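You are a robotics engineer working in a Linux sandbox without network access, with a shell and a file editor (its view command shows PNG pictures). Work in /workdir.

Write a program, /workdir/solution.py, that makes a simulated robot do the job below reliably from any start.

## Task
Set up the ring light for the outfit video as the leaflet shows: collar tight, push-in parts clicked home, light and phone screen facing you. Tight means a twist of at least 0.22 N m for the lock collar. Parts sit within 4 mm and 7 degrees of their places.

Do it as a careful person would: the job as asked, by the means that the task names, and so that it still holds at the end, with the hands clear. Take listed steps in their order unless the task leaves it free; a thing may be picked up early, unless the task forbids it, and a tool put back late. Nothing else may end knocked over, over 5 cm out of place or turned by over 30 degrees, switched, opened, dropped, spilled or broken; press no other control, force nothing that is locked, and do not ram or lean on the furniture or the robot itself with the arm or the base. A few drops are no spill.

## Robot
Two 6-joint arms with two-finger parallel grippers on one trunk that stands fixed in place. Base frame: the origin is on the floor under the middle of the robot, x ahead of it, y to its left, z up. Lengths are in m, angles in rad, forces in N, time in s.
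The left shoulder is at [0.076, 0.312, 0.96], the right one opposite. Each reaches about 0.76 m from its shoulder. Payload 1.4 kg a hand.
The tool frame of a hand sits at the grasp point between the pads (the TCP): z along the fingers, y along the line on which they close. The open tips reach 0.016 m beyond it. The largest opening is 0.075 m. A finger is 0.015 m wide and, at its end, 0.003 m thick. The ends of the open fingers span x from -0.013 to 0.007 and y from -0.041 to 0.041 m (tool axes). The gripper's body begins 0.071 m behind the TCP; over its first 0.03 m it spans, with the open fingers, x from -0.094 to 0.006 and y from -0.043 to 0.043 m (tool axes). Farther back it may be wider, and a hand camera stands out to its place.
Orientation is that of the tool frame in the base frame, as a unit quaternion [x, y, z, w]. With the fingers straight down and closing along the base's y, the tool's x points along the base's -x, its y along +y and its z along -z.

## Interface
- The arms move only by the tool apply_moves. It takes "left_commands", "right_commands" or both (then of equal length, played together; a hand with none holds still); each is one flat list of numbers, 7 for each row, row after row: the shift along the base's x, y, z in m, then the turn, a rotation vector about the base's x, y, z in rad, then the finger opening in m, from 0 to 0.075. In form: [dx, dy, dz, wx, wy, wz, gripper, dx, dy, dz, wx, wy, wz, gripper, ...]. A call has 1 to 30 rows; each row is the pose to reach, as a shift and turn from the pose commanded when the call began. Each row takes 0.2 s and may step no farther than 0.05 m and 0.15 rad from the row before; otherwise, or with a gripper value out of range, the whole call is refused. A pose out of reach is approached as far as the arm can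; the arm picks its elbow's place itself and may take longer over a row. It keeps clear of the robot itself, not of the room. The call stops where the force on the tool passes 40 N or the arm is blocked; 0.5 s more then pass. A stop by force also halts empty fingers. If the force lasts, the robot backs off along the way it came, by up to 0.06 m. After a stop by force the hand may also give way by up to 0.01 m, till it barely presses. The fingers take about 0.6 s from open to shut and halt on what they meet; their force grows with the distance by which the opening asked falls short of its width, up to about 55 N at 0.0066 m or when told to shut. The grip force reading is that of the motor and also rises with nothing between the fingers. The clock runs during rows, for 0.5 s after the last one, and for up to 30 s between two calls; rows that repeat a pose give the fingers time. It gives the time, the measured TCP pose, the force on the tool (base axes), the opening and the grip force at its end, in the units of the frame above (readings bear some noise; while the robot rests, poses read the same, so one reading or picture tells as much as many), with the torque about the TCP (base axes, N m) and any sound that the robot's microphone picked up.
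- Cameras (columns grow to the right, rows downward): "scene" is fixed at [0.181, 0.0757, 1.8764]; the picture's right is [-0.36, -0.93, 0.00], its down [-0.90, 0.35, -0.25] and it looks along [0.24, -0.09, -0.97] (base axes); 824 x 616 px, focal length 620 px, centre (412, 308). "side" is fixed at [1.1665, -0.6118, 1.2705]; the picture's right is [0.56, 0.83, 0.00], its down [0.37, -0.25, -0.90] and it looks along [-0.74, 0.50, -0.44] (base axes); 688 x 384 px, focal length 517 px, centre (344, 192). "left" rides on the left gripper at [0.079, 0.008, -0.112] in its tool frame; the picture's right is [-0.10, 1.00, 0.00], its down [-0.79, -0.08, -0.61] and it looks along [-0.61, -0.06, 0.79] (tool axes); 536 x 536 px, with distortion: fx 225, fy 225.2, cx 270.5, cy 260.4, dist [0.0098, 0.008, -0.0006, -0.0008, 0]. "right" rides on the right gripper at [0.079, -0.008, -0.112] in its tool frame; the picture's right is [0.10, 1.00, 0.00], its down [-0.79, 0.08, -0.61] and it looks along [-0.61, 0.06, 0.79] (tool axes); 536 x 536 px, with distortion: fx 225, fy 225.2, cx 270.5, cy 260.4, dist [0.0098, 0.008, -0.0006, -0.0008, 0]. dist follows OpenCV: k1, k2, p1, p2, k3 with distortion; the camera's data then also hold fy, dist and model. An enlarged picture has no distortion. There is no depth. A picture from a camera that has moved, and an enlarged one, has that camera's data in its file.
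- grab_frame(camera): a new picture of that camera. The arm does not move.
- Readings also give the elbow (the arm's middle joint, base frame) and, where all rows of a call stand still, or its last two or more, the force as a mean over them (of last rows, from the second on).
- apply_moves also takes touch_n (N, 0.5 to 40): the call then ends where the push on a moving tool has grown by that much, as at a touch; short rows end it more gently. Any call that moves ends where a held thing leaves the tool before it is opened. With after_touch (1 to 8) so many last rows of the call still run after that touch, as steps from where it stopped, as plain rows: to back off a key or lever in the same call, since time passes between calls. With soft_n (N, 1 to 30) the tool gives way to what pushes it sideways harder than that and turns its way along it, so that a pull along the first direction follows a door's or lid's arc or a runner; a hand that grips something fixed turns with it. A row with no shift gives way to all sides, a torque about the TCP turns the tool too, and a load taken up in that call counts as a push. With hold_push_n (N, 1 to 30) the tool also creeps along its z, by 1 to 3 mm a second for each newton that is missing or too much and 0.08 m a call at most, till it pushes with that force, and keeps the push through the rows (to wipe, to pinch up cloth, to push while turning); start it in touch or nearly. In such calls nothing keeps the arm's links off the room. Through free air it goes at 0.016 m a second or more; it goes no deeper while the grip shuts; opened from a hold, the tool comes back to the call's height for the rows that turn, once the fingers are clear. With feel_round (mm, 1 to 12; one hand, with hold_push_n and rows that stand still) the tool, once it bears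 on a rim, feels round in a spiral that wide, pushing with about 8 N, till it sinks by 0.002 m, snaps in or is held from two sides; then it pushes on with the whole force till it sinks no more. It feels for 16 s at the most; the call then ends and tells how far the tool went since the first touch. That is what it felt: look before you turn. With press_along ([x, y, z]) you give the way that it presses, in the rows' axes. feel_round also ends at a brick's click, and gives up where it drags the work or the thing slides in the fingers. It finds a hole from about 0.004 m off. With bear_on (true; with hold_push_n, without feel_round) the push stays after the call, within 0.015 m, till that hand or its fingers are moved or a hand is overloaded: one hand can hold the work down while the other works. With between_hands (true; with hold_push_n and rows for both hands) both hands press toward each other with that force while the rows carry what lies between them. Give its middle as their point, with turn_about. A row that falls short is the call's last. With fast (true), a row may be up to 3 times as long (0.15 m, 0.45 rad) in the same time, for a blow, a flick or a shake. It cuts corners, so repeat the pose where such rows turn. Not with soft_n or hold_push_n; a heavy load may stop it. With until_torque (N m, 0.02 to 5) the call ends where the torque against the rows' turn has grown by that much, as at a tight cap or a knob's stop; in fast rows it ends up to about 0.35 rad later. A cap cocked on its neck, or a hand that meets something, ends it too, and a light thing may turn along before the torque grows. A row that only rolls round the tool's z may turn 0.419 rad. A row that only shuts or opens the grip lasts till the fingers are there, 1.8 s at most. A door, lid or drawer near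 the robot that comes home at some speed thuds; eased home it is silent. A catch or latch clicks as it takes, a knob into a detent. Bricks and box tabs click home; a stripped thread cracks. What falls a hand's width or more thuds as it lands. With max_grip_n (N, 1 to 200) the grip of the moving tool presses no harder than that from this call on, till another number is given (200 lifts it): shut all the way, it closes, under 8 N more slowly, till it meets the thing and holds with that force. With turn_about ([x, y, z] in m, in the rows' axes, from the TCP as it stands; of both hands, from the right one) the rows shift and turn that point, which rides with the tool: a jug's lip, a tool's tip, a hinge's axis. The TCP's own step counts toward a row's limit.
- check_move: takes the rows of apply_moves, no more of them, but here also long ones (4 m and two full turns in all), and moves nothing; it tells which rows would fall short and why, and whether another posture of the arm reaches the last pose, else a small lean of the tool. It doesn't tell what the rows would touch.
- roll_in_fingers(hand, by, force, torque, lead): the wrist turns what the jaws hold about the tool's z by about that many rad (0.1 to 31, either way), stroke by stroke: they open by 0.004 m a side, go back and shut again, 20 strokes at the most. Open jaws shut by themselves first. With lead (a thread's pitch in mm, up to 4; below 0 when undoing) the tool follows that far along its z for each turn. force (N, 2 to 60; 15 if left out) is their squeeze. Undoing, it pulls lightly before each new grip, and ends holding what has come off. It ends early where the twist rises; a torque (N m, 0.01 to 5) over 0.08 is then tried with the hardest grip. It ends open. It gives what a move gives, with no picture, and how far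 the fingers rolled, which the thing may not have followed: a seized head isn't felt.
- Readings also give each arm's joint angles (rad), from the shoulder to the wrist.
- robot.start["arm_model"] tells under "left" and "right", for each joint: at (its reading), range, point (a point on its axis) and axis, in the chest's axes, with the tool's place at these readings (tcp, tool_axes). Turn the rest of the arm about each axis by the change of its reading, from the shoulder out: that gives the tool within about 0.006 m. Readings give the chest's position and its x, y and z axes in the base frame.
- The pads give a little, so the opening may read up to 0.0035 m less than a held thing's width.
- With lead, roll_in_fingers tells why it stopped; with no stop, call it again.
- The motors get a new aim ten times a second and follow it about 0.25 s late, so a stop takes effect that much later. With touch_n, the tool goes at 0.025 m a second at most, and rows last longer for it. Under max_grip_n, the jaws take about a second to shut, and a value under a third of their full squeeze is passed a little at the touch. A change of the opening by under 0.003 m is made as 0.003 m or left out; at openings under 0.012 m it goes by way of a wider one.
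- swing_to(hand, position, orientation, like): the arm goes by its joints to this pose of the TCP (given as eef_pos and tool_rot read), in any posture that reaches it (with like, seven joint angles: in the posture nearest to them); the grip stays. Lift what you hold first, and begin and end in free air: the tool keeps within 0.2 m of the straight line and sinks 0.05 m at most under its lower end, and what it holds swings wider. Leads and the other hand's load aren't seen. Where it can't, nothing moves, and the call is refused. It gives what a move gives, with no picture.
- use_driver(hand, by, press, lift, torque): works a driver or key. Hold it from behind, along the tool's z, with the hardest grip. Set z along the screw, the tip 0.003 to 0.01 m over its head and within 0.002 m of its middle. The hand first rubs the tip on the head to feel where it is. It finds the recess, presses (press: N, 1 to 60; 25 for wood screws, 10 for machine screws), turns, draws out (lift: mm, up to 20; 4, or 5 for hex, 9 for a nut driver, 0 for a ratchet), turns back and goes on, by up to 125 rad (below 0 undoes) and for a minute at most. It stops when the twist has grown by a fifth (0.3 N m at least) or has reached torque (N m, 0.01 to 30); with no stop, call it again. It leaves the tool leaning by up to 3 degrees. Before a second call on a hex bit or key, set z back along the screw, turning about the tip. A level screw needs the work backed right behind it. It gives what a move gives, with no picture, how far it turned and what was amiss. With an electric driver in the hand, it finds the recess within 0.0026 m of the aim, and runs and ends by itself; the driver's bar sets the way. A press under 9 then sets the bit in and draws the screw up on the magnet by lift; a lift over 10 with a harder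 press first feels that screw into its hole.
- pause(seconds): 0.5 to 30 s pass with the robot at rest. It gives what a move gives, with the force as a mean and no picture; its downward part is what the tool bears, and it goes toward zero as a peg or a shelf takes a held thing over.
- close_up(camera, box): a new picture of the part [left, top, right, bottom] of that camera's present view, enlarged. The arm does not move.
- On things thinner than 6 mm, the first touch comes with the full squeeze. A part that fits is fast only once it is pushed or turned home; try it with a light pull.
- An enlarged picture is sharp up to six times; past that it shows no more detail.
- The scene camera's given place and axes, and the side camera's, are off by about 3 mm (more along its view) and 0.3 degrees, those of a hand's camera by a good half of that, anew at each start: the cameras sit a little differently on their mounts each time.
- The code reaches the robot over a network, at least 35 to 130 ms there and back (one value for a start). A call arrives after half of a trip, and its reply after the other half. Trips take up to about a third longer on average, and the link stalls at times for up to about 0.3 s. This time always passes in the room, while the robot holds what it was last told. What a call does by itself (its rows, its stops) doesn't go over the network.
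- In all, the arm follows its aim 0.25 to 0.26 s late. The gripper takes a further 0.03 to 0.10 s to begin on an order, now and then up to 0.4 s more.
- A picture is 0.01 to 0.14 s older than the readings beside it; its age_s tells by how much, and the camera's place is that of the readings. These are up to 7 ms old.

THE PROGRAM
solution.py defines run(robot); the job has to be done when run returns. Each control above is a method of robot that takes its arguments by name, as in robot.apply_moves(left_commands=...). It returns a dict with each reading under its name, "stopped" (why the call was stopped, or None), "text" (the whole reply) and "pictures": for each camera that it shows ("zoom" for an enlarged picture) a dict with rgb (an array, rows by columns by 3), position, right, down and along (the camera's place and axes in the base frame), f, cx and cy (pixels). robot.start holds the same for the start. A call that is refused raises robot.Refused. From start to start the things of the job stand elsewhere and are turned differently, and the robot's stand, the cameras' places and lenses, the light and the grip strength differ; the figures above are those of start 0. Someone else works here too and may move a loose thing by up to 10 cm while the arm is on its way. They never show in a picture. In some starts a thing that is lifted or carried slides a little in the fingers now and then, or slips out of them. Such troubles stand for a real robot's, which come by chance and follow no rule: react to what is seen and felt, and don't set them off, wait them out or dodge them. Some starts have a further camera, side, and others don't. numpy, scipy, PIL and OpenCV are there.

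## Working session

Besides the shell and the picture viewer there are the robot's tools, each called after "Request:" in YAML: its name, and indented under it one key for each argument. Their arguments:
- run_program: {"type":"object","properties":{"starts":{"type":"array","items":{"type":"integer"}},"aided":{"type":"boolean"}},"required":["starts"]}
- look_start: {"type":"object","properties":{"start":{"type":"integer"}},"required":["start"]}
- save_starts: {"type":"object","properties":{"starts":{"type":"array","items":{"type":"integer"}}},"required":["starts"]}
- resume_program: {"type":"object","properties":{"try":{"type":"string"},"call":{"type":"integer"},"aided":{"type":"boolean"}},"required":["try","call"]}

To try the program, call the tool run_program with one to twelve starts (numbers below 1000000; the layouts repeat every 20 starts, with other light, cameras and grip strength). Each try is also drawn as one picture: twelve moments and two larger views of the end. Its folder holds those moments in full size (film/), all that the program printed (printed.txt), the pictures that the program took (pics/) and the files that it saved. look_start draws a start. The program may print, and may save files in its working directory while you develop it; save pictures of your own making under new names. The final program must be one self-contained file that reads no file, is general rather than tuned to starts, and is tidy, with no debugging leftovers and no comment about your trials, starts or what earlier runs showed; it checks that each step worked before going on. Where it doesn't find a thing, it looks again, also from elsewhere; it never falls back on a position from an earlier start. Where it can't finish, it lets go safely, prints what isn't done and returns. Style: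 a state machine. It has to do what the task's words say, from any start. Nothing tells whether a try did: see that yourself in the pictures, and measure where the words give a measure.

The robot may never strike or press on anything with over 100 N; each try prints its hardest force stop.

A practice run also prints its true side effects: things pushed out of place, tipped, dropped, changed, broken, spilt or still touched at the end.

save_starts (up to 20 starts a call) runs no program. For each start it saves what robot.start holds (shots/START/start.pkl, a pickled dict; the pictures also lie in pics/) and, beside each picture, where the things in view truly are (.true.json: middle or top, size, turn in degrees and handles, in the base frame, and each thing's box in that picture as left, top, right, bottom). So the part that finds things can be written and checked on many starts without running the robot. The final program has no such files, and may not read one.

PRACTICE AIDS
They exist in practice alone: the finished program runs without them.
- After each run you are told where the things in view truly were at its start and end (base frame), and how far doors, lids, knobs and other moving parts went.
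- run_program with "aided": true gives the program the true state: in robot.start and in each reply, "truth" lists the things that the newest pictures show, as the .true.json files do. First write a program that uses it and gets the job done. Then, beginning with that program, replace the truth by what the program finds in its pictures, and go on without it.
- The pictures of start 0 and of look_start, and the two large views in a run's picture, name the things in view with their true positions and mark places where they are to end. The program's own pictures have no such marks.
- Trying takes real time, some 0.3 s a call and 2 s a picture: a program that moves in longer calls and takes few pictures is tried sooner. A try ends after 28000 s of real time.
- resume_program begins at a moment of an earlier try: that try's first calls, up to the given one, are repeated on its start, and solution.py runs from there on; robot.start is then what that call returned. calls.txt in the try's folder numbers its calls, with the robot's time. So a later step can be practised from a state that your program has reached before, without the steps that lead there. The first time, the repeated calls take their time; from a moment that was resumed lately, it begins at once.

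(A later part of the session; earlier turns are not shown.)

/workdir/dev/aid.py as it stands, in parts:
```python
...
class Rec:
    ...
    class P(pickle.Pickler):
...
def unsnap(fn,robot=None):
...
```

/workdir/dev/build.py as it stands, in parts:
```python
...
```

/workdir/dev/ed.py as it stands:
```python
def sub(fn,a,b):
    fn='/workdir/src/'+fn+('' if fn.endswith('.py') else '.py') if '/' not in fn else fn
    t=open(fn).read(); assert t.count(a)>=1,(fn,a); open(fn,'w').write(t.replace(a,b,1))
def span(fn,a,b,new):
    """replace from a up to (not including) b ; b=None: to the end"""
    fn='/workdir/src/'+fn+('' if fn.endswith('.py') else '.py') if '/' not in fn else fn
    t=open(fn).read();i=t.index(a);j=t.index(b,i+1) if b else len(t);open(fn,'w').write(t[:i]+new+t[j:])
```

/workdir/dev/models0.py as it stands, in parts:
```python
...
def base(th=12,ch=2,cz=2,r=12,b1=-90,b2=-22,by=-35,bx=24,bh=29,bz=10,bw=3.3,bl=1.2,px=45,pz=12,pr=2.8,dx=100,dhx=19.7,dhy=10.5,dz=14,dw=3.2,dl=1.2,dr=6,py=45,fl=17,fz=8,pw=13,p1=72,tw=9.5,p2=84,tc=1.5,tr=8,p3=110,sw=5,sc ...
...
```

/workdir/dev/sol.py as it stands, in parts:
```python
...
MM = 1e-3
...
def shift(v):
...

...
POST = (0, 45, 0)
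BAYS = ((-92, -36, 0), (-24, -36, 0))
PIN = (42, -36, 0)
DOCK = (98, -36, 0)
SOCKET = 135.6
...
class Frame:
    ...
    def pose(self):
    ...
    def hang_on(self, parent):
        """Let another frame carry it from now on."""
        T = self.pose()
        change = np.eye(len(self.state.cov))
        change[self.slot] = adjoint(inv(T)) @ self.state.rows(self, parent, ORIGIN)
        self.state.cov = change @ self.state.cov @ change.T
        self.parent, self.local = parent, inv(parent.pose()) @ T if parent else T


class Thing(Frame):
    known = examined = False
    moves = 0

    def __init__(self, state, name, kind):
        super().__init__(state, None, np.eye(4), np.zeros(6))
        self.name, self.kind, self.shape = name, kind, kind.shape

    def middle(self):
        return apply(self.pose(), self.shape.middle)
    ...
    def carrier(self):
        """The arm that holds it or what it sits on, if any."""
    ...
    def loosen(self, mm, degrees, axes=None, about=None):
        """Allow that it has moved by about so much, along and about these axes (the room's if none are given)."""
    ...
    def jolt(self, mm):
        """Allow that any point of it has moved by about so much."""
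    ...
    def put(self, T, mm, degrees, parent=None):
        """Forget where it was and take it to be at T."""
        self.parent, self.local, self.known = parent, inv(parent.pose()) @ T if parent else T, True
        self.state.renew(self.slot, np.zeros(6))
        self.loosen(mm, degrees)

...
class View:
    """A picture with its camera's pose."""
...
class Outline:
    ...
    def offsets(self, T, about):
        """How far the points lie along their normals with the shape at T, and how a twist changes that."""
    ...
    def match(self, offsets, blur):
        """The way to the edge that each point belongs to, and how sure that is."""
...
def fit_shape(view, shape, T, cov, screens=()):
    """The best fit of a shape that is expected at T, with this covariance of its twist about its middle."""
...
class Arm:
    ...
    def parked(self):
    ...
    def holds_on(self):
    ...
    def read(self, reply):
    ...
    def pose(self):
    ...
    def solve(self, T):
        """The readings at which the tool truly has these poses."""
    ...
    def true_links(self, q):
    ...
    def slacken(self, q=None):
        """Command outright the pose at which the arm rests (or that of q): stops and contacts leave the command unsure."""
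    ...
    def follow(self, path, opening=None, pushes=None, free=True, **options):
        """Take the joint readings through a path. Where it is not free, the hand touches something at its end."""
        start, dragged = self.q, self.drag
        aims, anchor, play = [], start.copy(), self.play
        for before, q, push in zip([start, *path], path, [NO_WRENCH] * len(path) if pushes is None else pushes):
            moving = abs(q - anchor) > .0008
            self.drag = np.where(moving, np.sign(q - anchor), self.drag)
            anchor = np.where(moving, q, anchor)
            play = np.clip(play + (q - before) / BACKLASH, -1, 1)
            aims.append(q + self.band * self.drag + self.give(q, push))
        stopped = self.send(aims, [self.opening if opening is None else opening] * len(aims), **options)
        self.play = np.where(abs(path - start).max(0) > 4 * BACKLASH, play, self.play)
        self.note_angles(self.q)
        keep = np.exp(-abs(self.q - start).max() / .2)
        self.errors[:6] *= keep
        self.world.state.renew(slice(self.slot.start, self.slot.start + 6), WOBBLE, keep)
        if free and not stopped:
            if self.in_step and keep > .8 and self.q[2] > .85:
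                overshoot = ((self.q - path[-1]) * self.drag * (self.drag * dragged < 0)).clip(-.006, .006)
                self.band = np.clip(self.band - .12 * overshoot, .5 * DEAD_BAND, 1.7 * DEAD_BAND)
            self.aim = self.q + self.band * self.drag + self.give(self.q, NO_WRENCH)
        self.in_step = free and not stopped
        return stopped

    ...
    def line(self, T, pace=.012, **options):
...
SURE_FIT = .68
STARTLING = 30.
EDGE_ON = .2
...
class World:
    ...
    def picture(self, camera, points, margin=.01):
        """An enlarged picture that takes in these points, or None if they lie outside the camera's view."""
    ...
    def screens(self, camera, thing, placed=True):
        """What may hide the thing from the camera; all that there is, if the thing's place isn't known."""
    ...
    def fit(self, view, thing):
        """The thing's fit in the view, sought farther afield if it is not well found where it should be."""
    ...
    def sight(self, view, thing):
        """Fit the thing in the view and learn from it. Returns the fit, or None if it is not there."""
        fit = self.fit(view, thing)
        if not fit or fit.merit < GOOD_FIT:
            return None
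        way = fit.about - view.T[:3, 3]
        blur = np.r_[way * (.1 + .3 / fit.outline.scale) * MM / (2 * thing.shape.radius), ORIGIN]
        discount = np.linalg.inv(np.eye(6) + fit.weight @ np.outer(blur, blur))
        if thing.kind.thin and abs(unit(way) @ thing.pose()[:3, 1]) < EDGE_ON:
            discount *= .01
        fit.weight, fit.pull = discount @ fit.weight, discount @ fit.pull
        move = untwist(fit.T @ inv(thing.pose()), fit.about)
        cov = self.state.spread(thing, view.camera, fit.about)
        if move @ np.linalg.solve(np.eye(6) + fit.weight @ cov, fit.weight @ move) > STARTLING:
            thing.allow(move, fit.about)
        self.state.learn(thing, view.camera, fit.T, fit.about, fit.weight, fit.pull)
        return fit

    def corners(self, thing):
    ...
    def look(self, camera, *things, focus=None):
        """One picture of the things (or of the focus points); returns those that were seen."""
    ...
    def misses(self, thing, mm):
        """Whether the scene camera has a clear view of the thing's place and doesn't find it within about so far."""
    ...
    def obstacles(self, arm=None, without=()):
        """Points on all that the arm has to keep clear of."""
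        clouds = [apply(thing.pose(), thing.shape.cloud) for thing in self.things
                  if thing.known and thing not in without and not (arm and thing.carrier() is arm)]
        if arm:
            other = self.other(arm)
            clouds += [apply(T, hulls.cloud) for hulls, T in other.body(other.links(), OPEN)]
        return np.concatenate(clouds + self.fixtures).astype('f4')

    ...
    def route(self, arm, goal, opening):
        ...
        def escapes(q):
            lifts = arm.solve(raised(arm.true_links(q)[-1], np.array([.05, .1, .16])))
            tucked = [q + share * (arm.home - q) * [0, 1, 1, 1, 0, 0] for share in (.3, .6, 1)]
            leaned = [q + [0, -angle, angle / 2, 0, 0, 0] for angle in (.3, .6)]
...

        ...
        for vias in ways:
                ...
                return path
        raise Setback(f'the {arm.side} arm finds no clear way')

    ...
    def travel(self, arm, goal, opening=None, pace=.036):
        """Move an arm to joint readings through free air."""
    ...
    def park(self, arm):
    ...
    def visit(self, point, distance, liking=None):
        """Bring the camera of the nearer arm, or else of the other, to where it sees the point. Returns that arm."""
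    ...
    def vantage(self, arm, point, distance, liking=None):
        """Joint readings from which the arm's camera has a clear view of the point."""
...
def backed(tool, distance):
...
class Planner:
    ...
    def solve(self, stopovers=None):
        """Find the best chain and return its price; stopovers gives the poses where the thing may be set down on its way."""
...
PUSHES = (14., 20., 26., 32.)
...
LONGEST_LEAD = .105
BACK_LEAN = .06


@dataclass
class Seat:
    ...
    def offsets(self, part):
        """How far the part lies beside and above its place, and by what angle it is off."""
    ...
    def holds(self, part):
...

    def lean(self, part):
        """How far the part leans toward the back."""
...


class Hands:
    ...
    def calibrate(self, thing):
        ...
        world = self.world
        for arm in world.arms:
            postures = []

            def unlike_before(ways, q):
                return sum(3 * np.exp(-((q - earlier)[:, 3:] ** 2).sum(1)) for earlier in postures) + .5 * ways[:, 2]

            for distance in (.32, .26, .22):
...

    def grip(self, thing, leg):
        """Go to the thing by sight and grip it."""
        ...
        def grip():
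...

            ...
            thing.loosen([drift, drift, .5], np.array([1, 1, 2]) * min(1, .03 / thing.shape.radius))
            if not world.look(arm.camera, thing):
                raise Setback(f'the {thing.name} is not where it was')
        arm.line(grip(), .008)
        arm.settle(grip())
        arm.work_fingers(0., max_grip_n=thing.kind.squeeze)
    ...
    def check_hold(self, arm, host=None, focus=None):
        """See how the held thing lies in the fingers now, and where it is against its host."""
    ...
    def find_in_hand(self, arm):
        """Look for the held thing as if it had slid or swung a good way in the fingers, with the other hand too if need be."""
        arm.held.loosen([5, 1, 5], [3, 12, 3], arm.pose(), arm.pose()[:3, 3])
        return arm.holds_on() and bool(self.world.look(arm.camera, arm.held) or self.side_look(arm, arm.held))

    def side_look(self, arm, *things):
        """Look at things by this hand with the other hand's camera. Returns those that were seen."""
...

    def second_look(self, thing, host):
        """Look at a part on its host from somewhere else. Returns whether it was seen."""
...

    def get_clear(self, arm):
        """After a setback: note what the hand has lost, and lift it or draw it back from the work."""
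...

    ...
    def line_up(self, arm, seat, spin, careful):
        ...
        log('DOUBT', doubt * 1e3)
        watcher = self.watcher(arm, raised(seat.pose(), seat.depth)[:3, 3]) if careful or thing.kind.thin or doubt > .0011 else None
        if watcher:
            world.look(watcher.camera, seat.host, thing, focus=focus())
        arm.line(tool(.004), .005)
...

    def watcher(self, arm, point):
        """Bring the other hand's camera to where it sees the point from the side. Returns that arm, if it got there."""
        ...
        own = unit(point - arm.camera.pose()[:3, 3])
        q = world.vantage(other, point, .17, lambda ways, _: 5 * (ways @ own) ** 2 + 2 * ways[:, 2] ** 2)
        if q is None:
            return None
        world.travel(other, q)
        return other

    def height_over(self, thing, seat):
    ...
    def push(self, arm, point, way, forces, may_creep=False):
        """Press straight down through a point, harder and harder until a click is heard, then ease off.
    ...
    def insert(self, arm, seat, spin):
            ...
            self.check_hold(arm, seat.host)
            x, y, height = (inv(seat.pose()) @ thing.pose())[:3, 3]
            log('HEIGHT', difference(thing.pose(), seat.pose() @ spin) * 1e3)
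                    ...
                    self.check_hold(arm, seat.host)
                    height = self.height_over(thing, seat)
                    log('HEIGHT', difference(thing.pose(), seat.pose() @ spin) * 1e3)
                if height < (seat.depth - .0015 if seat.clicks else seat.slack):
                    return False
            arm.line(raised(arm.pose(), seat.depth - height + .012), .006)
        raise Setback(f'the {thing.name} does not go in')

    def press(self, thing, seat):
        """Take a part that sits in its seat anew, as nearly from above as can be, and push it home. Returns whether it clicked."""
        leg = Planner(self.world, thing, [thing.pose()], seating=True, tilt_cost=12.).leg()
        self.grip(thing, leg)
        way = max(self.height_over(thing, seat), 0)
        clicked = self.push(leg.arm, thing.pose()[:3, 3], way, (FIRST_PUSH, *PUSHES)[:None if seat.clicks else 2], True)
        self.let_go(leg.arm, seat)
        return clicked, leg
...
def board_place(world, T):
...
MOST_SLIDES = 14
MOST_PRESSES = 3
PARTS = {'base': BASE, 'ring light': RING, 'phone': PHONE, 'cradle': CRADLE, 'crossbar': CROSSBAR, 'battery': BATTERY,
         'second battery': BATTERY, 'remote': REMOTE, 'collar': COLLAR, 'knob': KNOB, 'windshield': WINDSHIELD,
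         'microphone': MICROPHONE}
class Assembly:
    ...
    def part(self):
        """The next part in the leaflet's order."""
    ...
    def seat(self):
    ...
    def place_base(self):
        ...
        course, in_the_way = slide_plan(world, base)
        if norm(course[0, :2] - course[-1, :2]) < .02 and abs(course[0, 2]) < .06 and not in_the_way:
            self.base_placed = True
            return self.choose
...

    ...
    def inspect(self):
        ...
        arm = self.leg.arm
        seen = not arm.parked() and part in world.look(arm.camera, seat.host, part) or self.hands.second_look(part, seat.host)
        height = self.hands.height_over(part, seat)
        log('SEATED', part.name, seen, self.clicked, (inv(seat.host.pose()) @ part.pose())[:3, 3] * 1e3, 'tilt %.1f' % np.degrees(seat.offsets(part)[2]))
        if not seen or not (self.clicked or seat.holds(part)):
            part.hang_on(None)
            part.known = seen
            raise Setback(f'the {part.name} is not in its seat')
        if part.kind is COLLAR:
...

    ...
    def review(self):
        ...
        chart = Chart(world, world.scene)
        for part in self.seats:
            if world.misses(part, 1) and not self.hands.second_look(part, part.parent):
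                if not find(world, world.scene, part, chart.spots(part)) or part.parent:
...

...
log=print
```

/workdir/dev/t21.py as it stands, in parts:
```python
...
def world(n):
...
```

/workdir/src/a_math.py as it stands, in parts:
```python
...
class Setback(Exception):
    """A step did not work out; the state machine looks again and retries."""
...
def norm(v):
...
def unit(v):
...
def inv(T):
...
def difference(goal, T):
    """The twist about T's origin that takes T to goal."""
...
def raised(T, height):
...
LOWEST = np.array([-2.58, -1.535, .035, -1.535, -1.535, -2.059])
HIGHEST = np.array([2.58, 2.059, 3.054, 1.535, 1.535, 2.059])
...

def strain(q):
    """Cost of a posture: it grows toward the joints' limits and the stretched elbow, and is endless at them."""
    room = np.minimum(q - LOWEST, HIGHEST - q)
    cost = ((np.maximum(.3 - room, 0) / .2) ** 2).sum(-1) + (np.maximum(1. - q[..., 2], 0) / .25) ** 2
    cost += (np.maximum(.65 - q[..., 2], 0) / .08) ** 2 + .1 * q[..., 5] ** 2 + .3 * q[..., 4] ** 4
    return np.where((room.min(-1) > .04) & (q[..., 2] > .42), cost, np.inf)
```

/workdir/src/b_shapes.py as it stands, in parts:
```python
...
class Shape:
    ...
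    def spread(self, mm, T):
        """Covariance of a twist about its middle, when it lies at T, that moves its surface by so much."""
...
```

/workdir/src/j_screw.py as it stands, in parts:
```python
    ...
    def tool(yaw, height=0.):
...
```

```bash
cd /workdir/dev; cp -r ../src /tmp/src_046; cat > /tmp/e.py <<'E'
from ed import *
span('a_math','def strain(q):',None,'''def strain(q):
    """Cost of a posture: it grows toward the joints' limits, the stretched elbow and the chest, and is endless at them."""
    room, across = np.minimum(q - LOWEST, HIGHEST - q), np.sin(q[..., 1]) * abs(np.sin(q[..., 0]))
    cost = ((np.maximum(.3 - room, 0) / .2) ** 2).sum(-1) + (np.maximum(1. - q[..., 2], 0) / .25) ** 2
    cost += (np.maximum(.65 - q[..., 2], 0) / .08) ** 2 + (np.maximum(across - .82, 0) / .05) ** 2
    cost += .1 * q[..., 5] ** 2 + .3 * q[..., 4] ** 4
    return np.where((room.min(-1) > .04) & (q[..., 2] > .42) & (across < .92), cost, np.inf)
''')
# 1 insert
sub('h_work','''    def lean(self, part):''','''    def takes(self, part):
        """Whether a part in the fingers seems to have found the seat; the deeper it is, the less its side view counts."""
        aside, height, tilt = self.offsets(part)
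        leeway = .0016 if height > self.depth - .004 else .005 if height > .003 or self.backrest else .01
        return aside < leeway and tilt < .2

    def keeps(self, height):
        """Whether a part may be let go at this height over its place."""
        return height < (max(self.depth / 2, .0065) if self.clicks else self.slack)

    def lean(self, part):''')
span('h_work','''            x, y, height = (inv(seat.pose()) @ thing.pose())[:3, 3]''','''            arm.line(raised(arm.pose(), seat.depth - height + .012), .006)''','''            height = self.height_over(thing, seat)
            log('HEIGHT', difference(thing.pose(), seat.pose() @ spin) * 1e3)
            if seat.takes(thing):
                if seat.clicks and self.push(arm, thing.pose()[:3, 3], height, PUSHES):
                    return True
                if height > seat.slack - .0005:
                    if not seat.clicks and self.push(arm, thing.pose()[:3, 3], height, PUSHES[:1]):
                        return True
                    self.check_hold(arm, seat.host)
                    height = self.height_over(thing, seat)
                    log('HEIGHT', difference(thing.pose(), seat.pose() @ spin) * 1e3)
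                if seat.keeps(height) and seat.takes(thing):
                    return False
''')
# 2 watcher
sub('h_work','''        q = world.vantage(other, point, .17, lambda ways, _: 5 * (ways @ own) ** 2 + 2 * ways[:, 2] ** 2)
        if q is None:
            return None
        world.travel(other, q)
        return other
''','''        for distance in (.17, .33):
            q = world.vantage(other, point, distance, lambda ways, _: 5 * (ways @ own) ** 2 + 2 * ways[:, 2] ** 2)
            if q is not None:
                with contextlib.suppress(NoWay):
                    world.travel(other, q)
                    return other
        return None
''')
sub('h_work','''        watcher = self.watcher(arm, raised(seat.pose(), seat.depth)[:3, 3]) if careful or thing.kind.thin or doubt > .0011 else None
        if watcher:
''','''        watcher = (careful or thing.kind.thin or doubt > MOST_DOUBT) and self.watcher(arm, raised(seat.pose(), seat.depth)[:3, 3])
        if watcher:
            if thing.kind.thin:
                thing.loosen([3, 0, 3], [0, 4, 0], arm.pose(), arm.pose()[:3, 3])
''')
sub('h_work','BACK_LEAN = .06\n','BACK_LEAN = .06\nMOST_DOUBT = .00085\n')
sub('e_scene',"raise Setback(f'the {arm.side} arm finds no clear way')","raise NoWay(f'the {arm.side} arm finds no clear way')")
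# 3 held back
sub('d_arm','''        self.play = np.where(abs(path - start)''','''        short = difference(self.tool(path[-1]), self.tool(self.q))
        if free and not stopped and (norm(short[:3]) > .028 or norm(short[3:]) > .08):
            stopped = 'something held it back'
            self.slacken()
        self.play = np.where(abs(path - start)''')
# 4 lost part lingers
sub('c_world','known = examined = False','known = examined = lingers = False')
sub('c_world','''        self.parent, self.local, self.known = parent, inv(parent.pose()) @ T if parent else T, True
''','''        self.parent, self.local = parent, inv(parent.pose()) @ T if parent else T
        self.known, self.lingers = True, False
''')
sub('e_scene','''                  if thing.known and thing not in without''','''                  if (thing.known or thing.lingers) and thing not in without''')
# 5 examined
sub('h_work','''            if not world.look(arm.camera, thing):
                raise Setback(f'the {thing.name} is not where it was')
        arm.line(grip(), .008)''','''            if not world.look(arm.camera, thing):
                thing.examined = False
                raise Setback(f'the {thing.name} is not where it was')
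        arm.line(grip(), .008)''')
# 6 phone
sub('e_scene','''        if thing.kind.thin and abs(unit(way) @ thing.pose()[:3, 1]) < EDGE_ON:
            discount *= .01
''','''        edge_on = thing.kind.thin and abs(unit(way) @ thing.pose()[:3, 1]) < EDGE_ON
        if edge_on:
            discount *= .01
''')
sub('e_scene','''> STARTLING:
''','''> STARTLING:
            if edge_on:
                return None
''')
sub('h_work','''        arm.held.loosen([5, 1, 5], [3, 12, 3], arm.pose(), arm.pose()[:3, 3])
        return arm.holds_on() and bool(self.world.look(arm.camera, arm.held) or self.side_look(arm, arm.held))
''','''        thing = arm.held
        thing.loosen([5, 1, 5], [3, 12, 3], arm.pose(), arm.pose()[:3, 3])
        looks = [lambda: self.world.look(arm.camera, thing), lambda: self.side_look(arm, thing)]
        return arm.holds_on() and any(look() for look in looks[::-1 if thing.kind.thin else 1])
''')
# 7 escapes
sub('e_scene','''            lifts = arm.solve(raised(arm.true_links(q)[-1], np.array([.05, .1, .16])))
''','''            tool = arm.true_links(q)[-1]
            lifts = arm.solve(np.r_[raised(tool, np.array([.05, .1, .16])), [backed(tool, .06)]])
''')
E
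./py /tmp/e.py; grep -n -B2 -A6 "class Setback" ../src/*.py; sed -n 1,30p ../src/a_math.py; cat ../src/j_screw.py; grep -E "^#(89[0-9]|9[0-9][0-9]) " ../runs/046_start88/log.txt | grep -E "phone|SETBACK" | cut -c1-150 | head -50
```

```text
../src/a_math.py-24-
../src/a_math.py-25-
../src/a_math.py:26:class Setback(Exception):
../src/a_math.py-27-    """A step did not work out; the state machine looks again and retries."""
../src/a_math.py-28-
../src/a_math.py-29-
../src/a_math.py-30-# ---------------------------------------------------------------------------------------------------------------------
../src/a_math.py-31-# Poses (4 x 4 matrices, or stacks of them) and twists (shift, then rotation vector)
../src/a_math.py-32-
"""Assemble the ring light stand as its leaflet shows.

Every part has a small solid model. Its edges are fitted to the camera pictures, and one Kalman filter turns the fits
into the places of the parts and the errors of the arms and cameras. A planner picks grips (setting a part down and
taking it anew where one grip will not do), the soft joints are driven with their friction and stiffness allowed for,
and a state machine goes through the leaflet, checking each step before the next.
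"""
import contextlib
import itertools
from dataclasses import dataclass
from functools import cached_property, lru_cache

import cv2
import numpy as np
from scipy.spatial import ConvexHull
from scipy.spatial.transform import Rotation

cv2.setNumThreads(1)

PI = np.pi
MM = 1e-3
UP = np.array([0., 0., 1.])
ORIGIN = np.zeros(3)


class Setback(Exception):
    """A step did not work out; the state machine looks again and retries."""


# ---------------------------------------------------------------------------------------------------------------------
# ---------------------------------------------------------------------------------------------------------------------
# Screwing the collar down, stroke by stroke

STROKE_STEP = PI / 24
LONGEST_STROKE = 20
GENTLE_STROKE = 1.7
MOST_STROKES = 45
COLLAR_DOWN = .0863
COLLAR_WIDTH = .037
COLLAR_JAWS = .056
TIGHT_READING = .42


def collar_grips(yaws, tilt):
    """Tool poses about the collar's foot that keep the fingertips above the crossbar."""
    return shift((.0065 + .007 * abs(np.sin(tilt))) * UP) @ turn(2, yaws) @ turn(1, PI - tilt) @ shift(-FINGERTIP)


def plan_stroke(world, foot):
    """The arm, lean and yaws of a long and easy clockwise stroke round a point."""
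    yaws, offers = np.arange(3 * PI / 2, -3 * PI / 2, -STROKE_STEP), []
    for arm, tilt in itertools.product(world.arms, np.radians([0, 10, 20, 30])):
        tools = shift(foot) @ collar_grips(yaws, tilt)
        strains = np.maximum(strain(arm.solve(tools)), strain(arm.solve(raised(tools, .02))))
        for count in range(4, LONGEST_STROKE + 1, 2):
            costs = np.lib.stride_tricks.sliding_window_view(strains, count + 1).max(1) + 40 / count + 4 * tilt
            offers += [(costs[k], arm, tilt, yaws[k:k + count + 1]) for k in np.argsort(costs)[:6] if np.isfinite(costs[k])]
    clouds = {arm: world.obstacles(without=[thing for thing in world.things if thing.kind is COLLAR]) for arm in world.arms}
    for _, arm, tilt, yaws in sorted(offers, key=lambda offer: offer[0]):
        if all(world.arm_gap(arm, q, clouds[arm], .05) > .003 for q in arm.solve(shift(foot) @ collar_grips(yaws[::2], tilt))):
            return arm, tilt, yaws
    raise Setback('no hand can turn the collar')


def bears_twist(arm, foot):
    """Lean on the gripped collar with a set torque; whether the wrist's reading stays well above tight."""
    steady, lead = 0, TIGHT_READING + .18
    for _ in range(14):
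        arm.drag = np.array([0, 0, 0, 0, 0, 1.])
        if arm.follow([arm.q] * 3, pushes=[wrench(ORIGIN, foot, -UP * lead)] * 3, free=False):
            break
        reading = (arm.torque + cross(arm.pose()[:3, 3] - foot, arm.force))[2]
        log('TWIST', reading, arm.width)
        steady = steady + 1 if reading > TIGHT_READING and abs(arm.width - COLLAR_WIDTH) < .004 else 0
        if steady == 2:
            return True
        lead += .02 * (reading < TIGHT_READING + .03)
    return False


def screw_down(world, collar):
    """Run the collar down its thread, the last turn slowly, until it is tight on the crossbar."""
    base = collar.parent

    def foot():
        return apply(base.pose(), np.array(POST) * MM + collar.local[2, 3] * UP)

    def tool(yaw, height=0.):
        return shift(foot() + height * UP) @ collar_grips(yaw, tilt)

    arm, tilt, yaws = plan_stroke(world, foot())
    world.park(world.other(arm))
    world.travel(arm, arm.solve(tool(yaws[0], .04)), COLLAR_JAWS)
    stopped, heights = None, []
    for _ in range(MOST_STROKES):
        collar.loosen([.1, .1, .7], .2)
        base.loosen([.5, .5, .1], [.1, .1, .5])
        if collar not in world.look(arm.camera, base, collar):
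            raise Setback('the collar is not on its thread')
        heights.append(collar.local[2, 3] - COLLAR_DOWN)
        log('COLLAR', heights[-1] * 1e3, stopped)
        gentle = bool(stopped) or heights[-1] < .0016
        arm.line(tool(yaws[0]), .008)
        arm.settle(tool(yaws[0]), .002, .0015, .03, tries=2)
        arm.work_fingers(0., max_grip_n=200. if gentle else 20.)
        stroke = np.linspace(yaws[0], max(yaws[-1], yaws[0] - GENTLE_STROKE), 30) if gentle else yaws
        stalled = len(heights) > 3 and heights[-4] - heights[-1] < .0005
        tight = False
        if abs(arm.width - COLLAR_WIDTH) < .004:
            pushes = [wrench(-3 * UP * (stalled and heights[-1] > .006), foot())] * len(stroke[1:])
            stopped = arm.follow(arm.solve(tool(stroke[1:])), pushes=pushes, free=False, until_torque=.3 if gentle else .2)
            tight = gentle and (stopped or stalled) and heights[-1] < .0025 and bears_twist(arm, foot())
        arm.work_fingers(COLLAR_JAWS)
        if tight:
            arm.line(raised(arm.pose(), .05), .01)
            return
        turned = (yaws[0] - heading(arm.pose() @ turn(1, PI)) + 1) % (2 * PI) - 1
        arm.follow(arm.solve(tool(np.linspace(yaws[0] - turned, yaws[0], 2 + int(abs(turned) / STROKE_STEP)), .004)))
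    raise Setback('the collar does not tighten')
```

```bash
cd /workdir/dev; cat > /tmp/e.py <<'E'
from ed import *
sub('a_math','''looks again and retries."""
''','''looks again and retries."""


class NoWay(Setback):
    """An arm has no clear way to where it should go, and has not moved."""
''')
sub('e_scene','''            if edge_on:
                return None''','''            if edge_on and thing.carrier():
                return None''')
span('h_work','    def second_look(self','    def get_clear(self','''    def second_look(self, thing, seat):
        """Look at a part from somewhere else, and also whether it has settled in its seat. Returns whether it was seen."""
        world = self.world
        thing.jolt(1.5)
        arm = world.visit(thing.middle(), .16 + thing.shape.radius / 2, lambda ways, _: 3 * (ways[:, 2] + .6) ** 2)
        view = arm and world.picture(arm.camera, np.r_[world.corners(seat.host), world.corners(thing)], .015)
        if not view:
            return False
        world.sight(view, seat.host)
        home = min(seat.pose() @ thing.kind.symmetries, key=lambda T: abs(T - thing.pose()).sum())
        expected = world.fit(view, thing)
        settled = fit_shape(view, thing.shape, home, thing.shape.spread(3, home), world.screens(arm.camera, thing))
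        if settled and settled.merit > max(SURE_FIT - .08, expected.merit + .08 if expected else 0):
            thing.put(settled.T, 2, 2, seat.host)
        return bool(world.sight(view, thing))

''')
span('k_job','        seen = not arm.parked() and','        height = self.hands.height_over','''        seen = not arm.parked() and part in world.look(arm.camera, seat.host, part)
        if not (seen and (self.clicked or seat.holds(part))):
            seen = self.hands.second_look(part, seat)
''')
sub('k_job','''            part.known = seen
''','''            part.known, part.lingers, part.examined = seen, True, False
''')
sub('k_job','''        for part in self.seats:
            if world.misses(part, 1) and not self.hands.second_look(part, part.parent):''','''        for part, seat in self.seats.items():
            if world.misses(part, 1) and not self.hands.second_look(part, seat):''')
sub('k_job','''        if norm(course[0, :2] - course[-1, :2]) < .02 and abs(course[0, 2]) < .06 and not in_the_way:
''','''        off, askew = norm(course[0, :2] - course[-1, :2]), abs(course[0, 2])
        if off < .02 and askew < .06 and not in_the_way or self.done and off < .05 and askew < MOST_ASKEW:
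''')
sub('k_job','MOST_PRESSES = 3\n','MOST_PRESSES = 3\nMOST_ASKEW = .14\n')
sub('k_job','''        for arm in world.arms:
            world.park(arm)
        print('The stand is''','''        for arm in world.arms:
            world.park(arm)
        if abs(board_place(world, self.base.pose())[2]) > MOST_ASKEW:
            self.base_placed = False
            return self.choose
        print('The stand is''')
E
./py /tmp/e.py; python build.py; grep -n -A8 "def spread(self, mm" ../src/b_shapes.py; grep -n "symmetries" ../src/b_shapes.py; ls ../runs/046_start89/snap | grep -E "^s0(4[7-9]|5[0-4])" | head -40; cat m.py; ls ../runs/046_start89/pics | sed -n 1,6p; ls *.py
```

```text
122:    def spread(self, mm, T):
123-        """Covariance of a twist about its middle, when it lies at T, that moves its surface by so much."""
124-        A = np.kron(np.eye(2), T[:3, :3]) * np.r_[[mm * MM] * 3, self.sway(mm)]
125-        return A @ A.T
126-
127-    @cached_property
128-    def hulls(self):
129-        return Hulls(*[loft.prism() for loft in self.lofts if np.ptp(loft.local[:, 2]) > MM])
130-
246:    def symmetries(self):
s0474_base.pkl
s0474_knob.pkl
s0479_base.pkl
s0479_knob.pkl
s0486_base.pkl
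s0487_ring_light.pkl
s0488_phone.pkl
s0489_cradle.pkl
s0490_crossbar.pkl
s0491_collar.pkl
s0492_knob.pkl
s0493_windshield.pkl
s0494_microphone.pkl
s0497_knob.pkl
s0499_knob.pkl
s0505_knob.pkl
s0507_base.pkl
s0507_knob.pkl
s0510_base.pkl
s0510_knob.pkl
s0512_base.pkl
s0512_knob.pkl
s0523_base.pkl
s0523_knob.pkl
s0526_crossbar.pkl
s0528_crossbar.pkl
s0533_crossbar.pkl
s0536_base.pkl
s0536_crossbar.pkl
s0541_base.pkl
s0541_crossbar.pkl
s0543_base.pkl
s0543_crossbar.pkl
s0545_base.pkl
s0545_crossbar.pkl
s0546_base.pkl
s0546_crossbar.pkl
"""m.py RUN n1 n2_name ... : montage of fit overlays"""
import sys,glob,cv2,numpy as np
from mont import montage
run=glob.glob(f'/workdir/runs/{sys.argv[1]}*')[0];F=[]
for a in sys.argv[2:]:
    n,_,name=a.partition('_');F+=sorted(glob.glob(f'{run}/fit/{int(n):04d}_*{name}*'))
cols=2 if len(F)<=4 else 3 if len(F)<=9 else 4
montage([cv2.imread(f)[:,:,::-1] for f in F],'/workdir/v/a.jpg',cols,536 if cols<4 else 400)
000_left.json
000_left.png
000_right.json
000_right.png
000_scene.json
000_scene.png
aid.py
build.py
det.py
e1.py
ed.py
fitmodel.py
geo.py
kin.py
m.py
models0.py
mont.py
off.py
over.py
probe.py
sol.py
t1.py
t10.py
t11.py
t12.py
t13.py
t14.py
t15.py
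t16.py
t17.py
t18.py
t19.py
t2.py
t20.py
t21.py
t22.py
t23.py
t24.py
t3.py
t4.py
t5.py
t6.py
t7.py
t8.py
t9.py
top.py
x1.py
x10.py
x2.py
x3.py
x4.py
x5.py
x6.py
x7.py
x8.py
x9.py
```

```bash
cd /workdir/dev; cat off.py; sed -n 244,252p ../src/b_shapes.py
```

```text
"""offline world from the truth files (no robot)"""
from aid import *
import json
class Stub:
    def __init__(s,n): s.start=pickle.load(open(f'/workdir/shots/{n}/start.pkl','rb'));s.n=0
def truths(n):
    out=[]
    for cam in ('scene','side','left','right'):
        fn=f'/workdir/shots/{n}/pics/000_{cam}.true.json'
        if os.path.exists(fn): out+=[o for o in json.load(open(fn))['things'] if not any(o['name']==p['name'] and norm(np.subtract(o['centre'],p['centre']))<.01 for p in out)]
    return out
def offline(n):
    w=World(Stub(n));tr=truths(n);T={}
    for a in w.arms: a.note_angles(a.home.copy())
    b=[o for o in tr if o['name'] in('phone','ring light')][0];w.board.put(shift([*b['centre'][:2],.729])@turn(2,np.radians(b['yaw']))@shift([.345,.02,0] if b['name']=='phone' else [.3,-.1,0]),1,.1);B=w.board.pose()
    if not any(o['name']=='leaflet' for o in tr): tr.append(dict(name='leaflet',centre=apply(B,np.array([-.02,.3,0])),yaw=b['yaw']))
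    for o in tr:
        if o['name']=='floral shorts': w.fixtures.append(Hulls(np.array([[*c[:2],z] for c in o['corners']+o['own_corners'] for z in(.72,o['top_z'])])).cloud)
        if o['name']=='leaflet': w.fixtures.append(Hulls(apply(shift([*o['centre'][:2],.72])@turn(2,np.radians(o['yaw'])),np.array([(x,y,z) for x in(-.2,.2) for y,z in((-.085,0),(.02,.26),(.04,.26),(.085,0))]))).cloud)
        m=[k for k,v in TRUE.items() if v==o['name'] and k!='board']
        if not m: continue
        m=m[0];k=KINDS[m];name='second battery' if m in T else m;t=T[name]=w.add(name,k);R=turn(2,np.radians(o['yaw']))
        if o['tilt']>50: R=R@turn(0,PI/2)
        t.put(shift(o['centre'])@R@shift(-k.shape.middle),1,1)
    for name,p in (('ring',(-.3,.1,0)),('phone',(-.345,-.02,0)),('cradle',(-.215,-.02,0))):
        if name not in T: T[name]=w.add(name,KINDS[name]);T[name].put(B@shift(p),1,1)
    return w,T

    @cached_property
    def symmetries(self):
        return turn(2, np.arange(self.turns) * 2 * PI / self.turns)

    @property
    def round(self):
        return self.turns > 4
```

```bash
cd /workdir/dev; ls ../runs/046_start89/pics | sed -n 100,104p; cat > /tmp/t.py <<'E'
from aid import *
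import re,glob,collections
from multiprocessing import Pool
SE={'battery':('base',(*BAYS[0][:2],17)),'second battery':('base',(*BAYS[1][:2],17)),'remote':('base',(*DOCK[:2],16)),'knob':('base',(*PIN[:2],16)),'crossbar':('base',(*POST[:2],74.5)),'collar':('base',(*POST[:2],96)),'cradle':('crossbar',(-SOCKET,0,12)),'microphone':('crossbar',(SOCKET,0,12)),'windshield':('microphone',(0,0,46)),'ring light':('base',(*POST[:2],111.5)),'phone':('cradle',(0,0,17.6))}
order=list(SE)
def one(d):
    out=[]
    for l in open(d+'/log.txt'):
        m=re.match(r'#(\d+) SEATED (.*?) (True|False) ',l)
        if not m: continue
        n=int(m.group(1));name=m.group(2)
        fn=f'{d}/snap/s{n:04d}_{name.replace(" ","_")}.pkl';pic=glob.glob(f'{d}/pics/{n:03d}_*.png')
        if not os.path.exists(fn) or not pic: continue
        w,t,cam,f,c=unsnap(fn);P={x.name:x for x in w.things}
        v=View(dict(rgb=cv2.imread(pic[0])[:,:,::-1],f=f,cx=c[0],cy=c[1]),cam)
        for k in order[order.index(name):order.index(name)+3]:
            h,p=SE[k];th=P[k]
            if h!='base' and not P[h].parent: continue
            S=P[h].pose()@shift(np.array(p)*MM)
            home=min(S@th.kind.symmetries,key=lambda T:abs(T-th.pose()).sum())
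            if k!=name: th.local=home;th.parent=None
            fit=fit_shape(v,th.shape,home,th.shape.spread(3,home),w.screens(cam,th))
            if k!=name: th.known=False
            if fit: out.append((k,k==name,fit.merit,d[-2:],n,norm(fit.T[:3,3]-home[:3,3])*1e3))
    return out
R=sum(Pool(4).map(one,sorted(glob.glob('/workdir/runs/046_*'))),[])
for k in order:
    print(k,'\n  in ',np.sort([r[2] for r in R if r[0]==k and r[1]]),'\n  out',np.sort([r[2] for r in R if r[0]==k and not r[1]]))
print([r for r in R if r[3]=='89' and r[0]=='knob'])
E
time ./py /tmp/t.py
```

```text
1016_zoom.png
1017_zoom.json
1017_zoom.png
1018_zoom.json
1018_zoom.png
battery 
  in  [0.02 0.03 0.05 0.06 0.08 0.09 0.2  0.24 0.25 0.25] 
  out []
second battery 
  in  [0.1  0.11 0.12 0.18 0.2  0.27] 
  out [0.01 0.01 0.05 0.05 0.06 0.06 0.08 0.13 0.18 0.23]
remote 
  in  [0.07 0.08 0.22] 
  out [0.   0.05 0.11 0.11 0.13 0.39]
knob 
  in  [0.   0.01 0.03 0.05 0.08 0.14] 
  out [0.   0.03 0.03 0.03 0.03 0.1  0.11 0.19 0.23]
crossbar 
  in  [0.01 0.06 0.1  0.12] 
  out [0.01 0.02 0.03 0.03 0.05 0.17 0.19 0.25 0.26]
collar 
  in  [0.   0.14 0.16 0.27 0.29] 
  out [-0.    0.    0.01  0.03  0.09  0.14  0.15  0.21  0.4   0.44]
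cradle 
  in  [0.03 0.15] 
  out [0.01 0.01 0.03 0.06 0.09 0.12 0.13 0.19 0.3 ]
microphone 
  in  [0.   0.01 0.04 0.08 0.08 0.12 0.13 0.14] 
  out [0.09]
windshield 
  in  [0.09 0.15 0.39] 
  out [-0.    0.01  0.05  0.09  0.12  0.15  0.16  0.19]
ring light 
  in  [0.02 0.04 0.04 0.05 0.05 0.06 0.06 0.07 0.07 0.07 0.08] 
  out [0.06 0.08 0.09 0.1  0.12 0.13 0.15 0.17 0.44]
phone 
  in  [0.06 0.07 0.08] 
  out [0.01 0.01 0.02 0.03 0.08 0.09 0.1  0.12 0.13 0.2  0.22]
[('knob', True, np.float64(0.033520931592209396), '89', 479, np.float64(0.8177608160058896))]
real	0m10.099s
user	0m17.741s
sys	0m0.437s
```

```bash
cd /workdir/dev; grep -n "pics" *.py | cut -c1-220 | head; ls ../runs/046_start89/pics | wc -l; wc -l ../runs/046_start89/calls.txt; ls ../runs/046_start89/pics | sort -n | sed -n '9,30p' | tr '\n' ' '; head -22 ../runs/046_start89/calls.txt | tr '\n' ';'
```

```text
det.py:7:        P=[dict(p,rgb=cv2.imdecode(p['rgb'],1)) for p in d['pics']];s.whole=W=P[0]
mont.py:17:    t=json.load(open(f'/workdir/shots/{s}/pics/000_scene.true.json'))['things']
off.py:9:        fn=f'/workdir/shots/{n}/pics/000_{cam}.true.json'
t7.py:3:F=sorted(glob.glob(run+'/pics/*.png'));print(len(F),[f.split('/')[-1] for f in F][:40])
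x1.py:33:    pickle.dump(dict(cam=w.scene.pose(),B=w.board.pose(),pics=[robot.close_up(camera='scene',box=b)['pictures']['zoom'] for b in([100,200,400,480],[400,100,700,380])]),open('tiles.pkl','wb'))
x8.py:4:    r=w.robot.grab_frame(camera='scene');truth=w.robot.truth;pics=[r['pictures']['scene']]
x8.py:6:        pics.append(w.robot.close_up(camera='scene',box=[x*183,y*137,x*183+275,y*137+205])['pictures']['zoom'])
x8.py:8:    pickle.dump(dict(start=start,moved={k:v for k,v in w.robot.moved.items() if k!='pictures'},truth=truth,pics=[dict(p,rgb=cv2.imencode('.png',p['rgb'])[1]) for p in pics]),open('tiles.pkl','wb'))
732
965 ../runs/046_start89/calls.txt
004_zoom.json 004_zoom.png 005_zoom.json 005_zoom.png 006_zoom.json 006_zoom.png 007_zoom.json 007_zoom.png 008_zoom.json 008_zoom.png 009_zoom.json 009_zoom.png 010_zoom.json 010_zoom.png 012_zoom.json 012_zoom.png 013_zoom.json 013_zoom.png 014_zoom.json 014_zoom.png 016_zoom.json 016_zoom.png 1 3.1 s apply_moves;2 6.0 s apply_moves;3 6.1 s close_up;4 7.0 s close_up;5 7.3 s close_up;6 8.7 s close_up;7 9.3 s close_up;8 10.8 s close_up;9 11.5 s close_up;10 12.1 s close_up;11 14.1 s close_up;12 17.1 s close_up;13 18.7 s close_up;14 20.5 s close_up;15 22.3 s close_up;16 23.6 s close_up;17 24.4 s close_up;18 25.3 s close_up;19 30.4 s apply_moves;20 30.5 s close_up;21 35.3 s apply_moves;22 35.4 s close_up;
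```

```bash
cd /workdir/dev; cat > /tmp/fix.py <<'E'
t=open('/tmp/t.py').read()
t=t.replace("pic=glob.glob(f'{d}/pics/{n:03d}_*.png')","pic=PICS.get(n)")
t=t.replace("    out=[]\n","    out=[]\n    calls=[int(l.split()[0]) for l in open(d+'/calls.txt') if 'close_up' in l];files=sorted(glob.glob(d+'/pics/*zoom.png'),key=lambda f:int(f.split('/')[-1].split('_')[0]));assert len(calls)==len(files),(len(calls),len(files));PICS={c:[f] for c,f in zip(calls,files)}\n",1)
open('/tmp/t.py','w').write(t)
E
python /tmp/fix.py; time ./py /tmp/t.py
```

```text
battery 
  in  [0.68 0.7  0.71 0.71 0.71 0.72 0.73 0.73 0.74 0.75 0.76 0.76 0.77 0.77] 
  out []
second battery 
  in  [0.72 0.72 0.73 0.73 0.73 0.73 0.74 0.74 0.74 0.74 0.74 0.75 0.77] 
  out [0.36 0.38 0.39 0.39 0.39 0.39 0.4  0.4  0.41 0.41 0.42 0.42 0.43 0.44]
remote 
  in  [0.65 0.66 0.66 0.66 0.67 0.69 0.69 0.7  0.7  0.7  0.7  0.73] 
  out [0.05 0.05 0.11 0.12 0.17 0.2  0.26 0.29 0.52 0.55 0.61 0.62 0.63 0.63]
knob 
  in  [0.12 0.63 0.66 0.67 0.67 0.68 0.69 0.69 0.7  0.7  0.7  0.71 0.71 0.72 0.72 0.72 0.73] 
  out [0.01 0.02 0.02 0.02 0.02 0.02 0.03 0.03 0.03 0.04 0.04 0.04 0.04 0.04 0.05 0.05 0.05 0.05 0.06 0.06 0.06 0.06 0.07 0.07 0.42]
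crossbar 
  in  [0.55 0.56 0.57 0.64 0.65 0.66 0.68 0.7  0.7  0.71 0.71 0.71] 
  out [0.11 0.11 0.12 0.13 0.13 0.13 0.13 0.14 0.14 0.14 0.14 0.15 0.19 0.21 0.22 0.24 0.24 0.24 0.25 0.25 0.26 0.26 0.26 0.27 0.27 0.31 0.36 0.36 0.36]
collar 
  in  [0.62 0.63 0.65 0.65 0.65 0.67 0.68 0.68 0.68 0.69 0.69 0.7 ] 
  out [0.04 0.05 0.06 0.06 0.06 0.07 0.08 0.1  0.12 0.13 0.14 0.14 0.15 0.15 0.18 0.19 0.19 0.2  0.21 0.23 0.24 0.27 0.3  0.31 0.31 0.35]
cradle 
  in  [0.62 0.64 0.65 0.65 0.66 0.66 0.67 0.67 0.67 0.68 0.68 0.68 0.68 0.69 0.69 0.7  0.7 ] 
  out [0.07 0.12 0.15 0.15 0.16 0.16 0.18 0.19 0.2  0.21 0.22 0.23 0.25 0.3  0.34 0.35 0.37 0.4  0.4  0.43 0.44 0.47 0.53]
microphone 
  in  [0.57 0.6  0.61 0.61 0.62 0.62 0.63 0.63 0.64 0.64 0.7  0.71 0.72 0.74 0.75 0.75] 
  out [0.23]
windshield 
  in  [0.61 0.64 0.66 0.72 0.73 0.73 0.74 0.74 0.75 0.75 0.76 0.77 0.77 0.77 0.79] 
  out [0.12 0.14 0.14 0.16 0.16 0.17 0.18 0.2  0.21 0.21 0.22 0.23 0.26 0.26 0.33 0.36]
ring light 
  in  [0.09 0.65 0.65 0.66 0.66 0.67 0.7  0.71 0.72 0.72 0.72 0.73 0.73 0.74 0.74 0.74 0.74 0.74 0.75 0.75 0.75 0.75] 
  out [0.01 0.01 0.01 0.03 0.03 0.04 0.04 0.05 0.05 0.05 0.06 0.08 0.09 0.1  0.13 0.17 0.17 0.18 0.19 0.22 0.26 0.27 0.31 0.31]
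phone 
  in  [0.55 0.57 0.57 0.58 0.64 0.66 0.67 0.7  0.71 0.71 0.74] 
  out [-0.    0.01  0.02  0.05  0.06  0.07  0.07  0.09  0.09  0.09  0.1   0.12  0.13  0.16  0.18  0.2   0.22  0.22  0.24  0.28  0.3   0.38]
[('knob', False, np.float64(0.0638125566809147), '89', 306, np.float64(3.5919565496678745)), ('knob', False, np.float64(0.07299145009850923), '89', 336, np.float64(0.598816338829328)), ('knob', True, np.float64(0.7039429974261965), '89', 372, np.float64(0.46123182968518533)), ('knob', True, np.float64(0.12173685180822116), '89', 479, np.float64(1.4682309056525633)), ('knob', True, np.float64(0.7240601990141812), '89', 523, np.float64(0.7701961936131595))]
real	0m21.563s
user	0m41.584s
sys	0m0.598s
```

```bash
cd /workdir/dev; cat > /tmp/e.py <<'E'
from ed import *
sub('h_work','max(SURE_FIT - .08, expected','max(SETTLED_FIT, expected')
sub('h_work','MOST_DOUBT = .00085\n','MOST_DOUBT = .00085\nSETTLED_FIT = .65\n')
E
./py /tmp/e.py; python build.py x10; python -m py_compile ../solution.py && python -m pyflakes sol.py 2>&1 | head; diff -r /tmp/src_046 ../src | grep -c '^[<>]'; sed -n '/def insert/,/does not go in/p' ../src/h_work.py
```

```text
python3.13: No module named pyflakes
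110
    def insert(self, arm, seat, spin):
        """Lower the held part into its seat and push it home. Returns whether it clicked."""
        world, thing = self.world, arm.held
        for attempt in range(4):
            self.line_up(arm, seat, spin, attempt > 0)
            world.clicked = False
            arm.line(raised(arm.pose(), -self.height_over(thing, seat)), .003, free=False)
            if world.clicked or self.push(arm, thing.pose()[:3, 3], self.height_over(thing, seat), [FIRST_PUSH]):
                return True
            self.check_hold(arm, seat.host)
            height = self.height_over(thing, seat)
            log('HEIGHT', difference(thing.pose(), seat.pose() @ spin) * 1e3)
            if seat.takes(thing):
                if seat.clicks and self.push(arm, thing.pose()[:3, 3], height, PUSHES):
                    return True
                if height > seat.slack - .0005:
                    if not seat.clicks and self.push(arm, thing.pose()[:3, 3], height, PUSHES[:1]):
                        return True
                    self.check_hold(arm, seat.host)
                    height = self.height_over(thing, seat)
                    log('HEIGHT', difference(thing.pose(), seat.pose() @ spin) * 1e3)
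                if seat.keeps(height) and seat.takes(thing):
                    return False
            arm.line(raised(arm.pose(), seat.depth - height + .012), .006)
        raise Setback(f'the {thing.name} does not go in')
```

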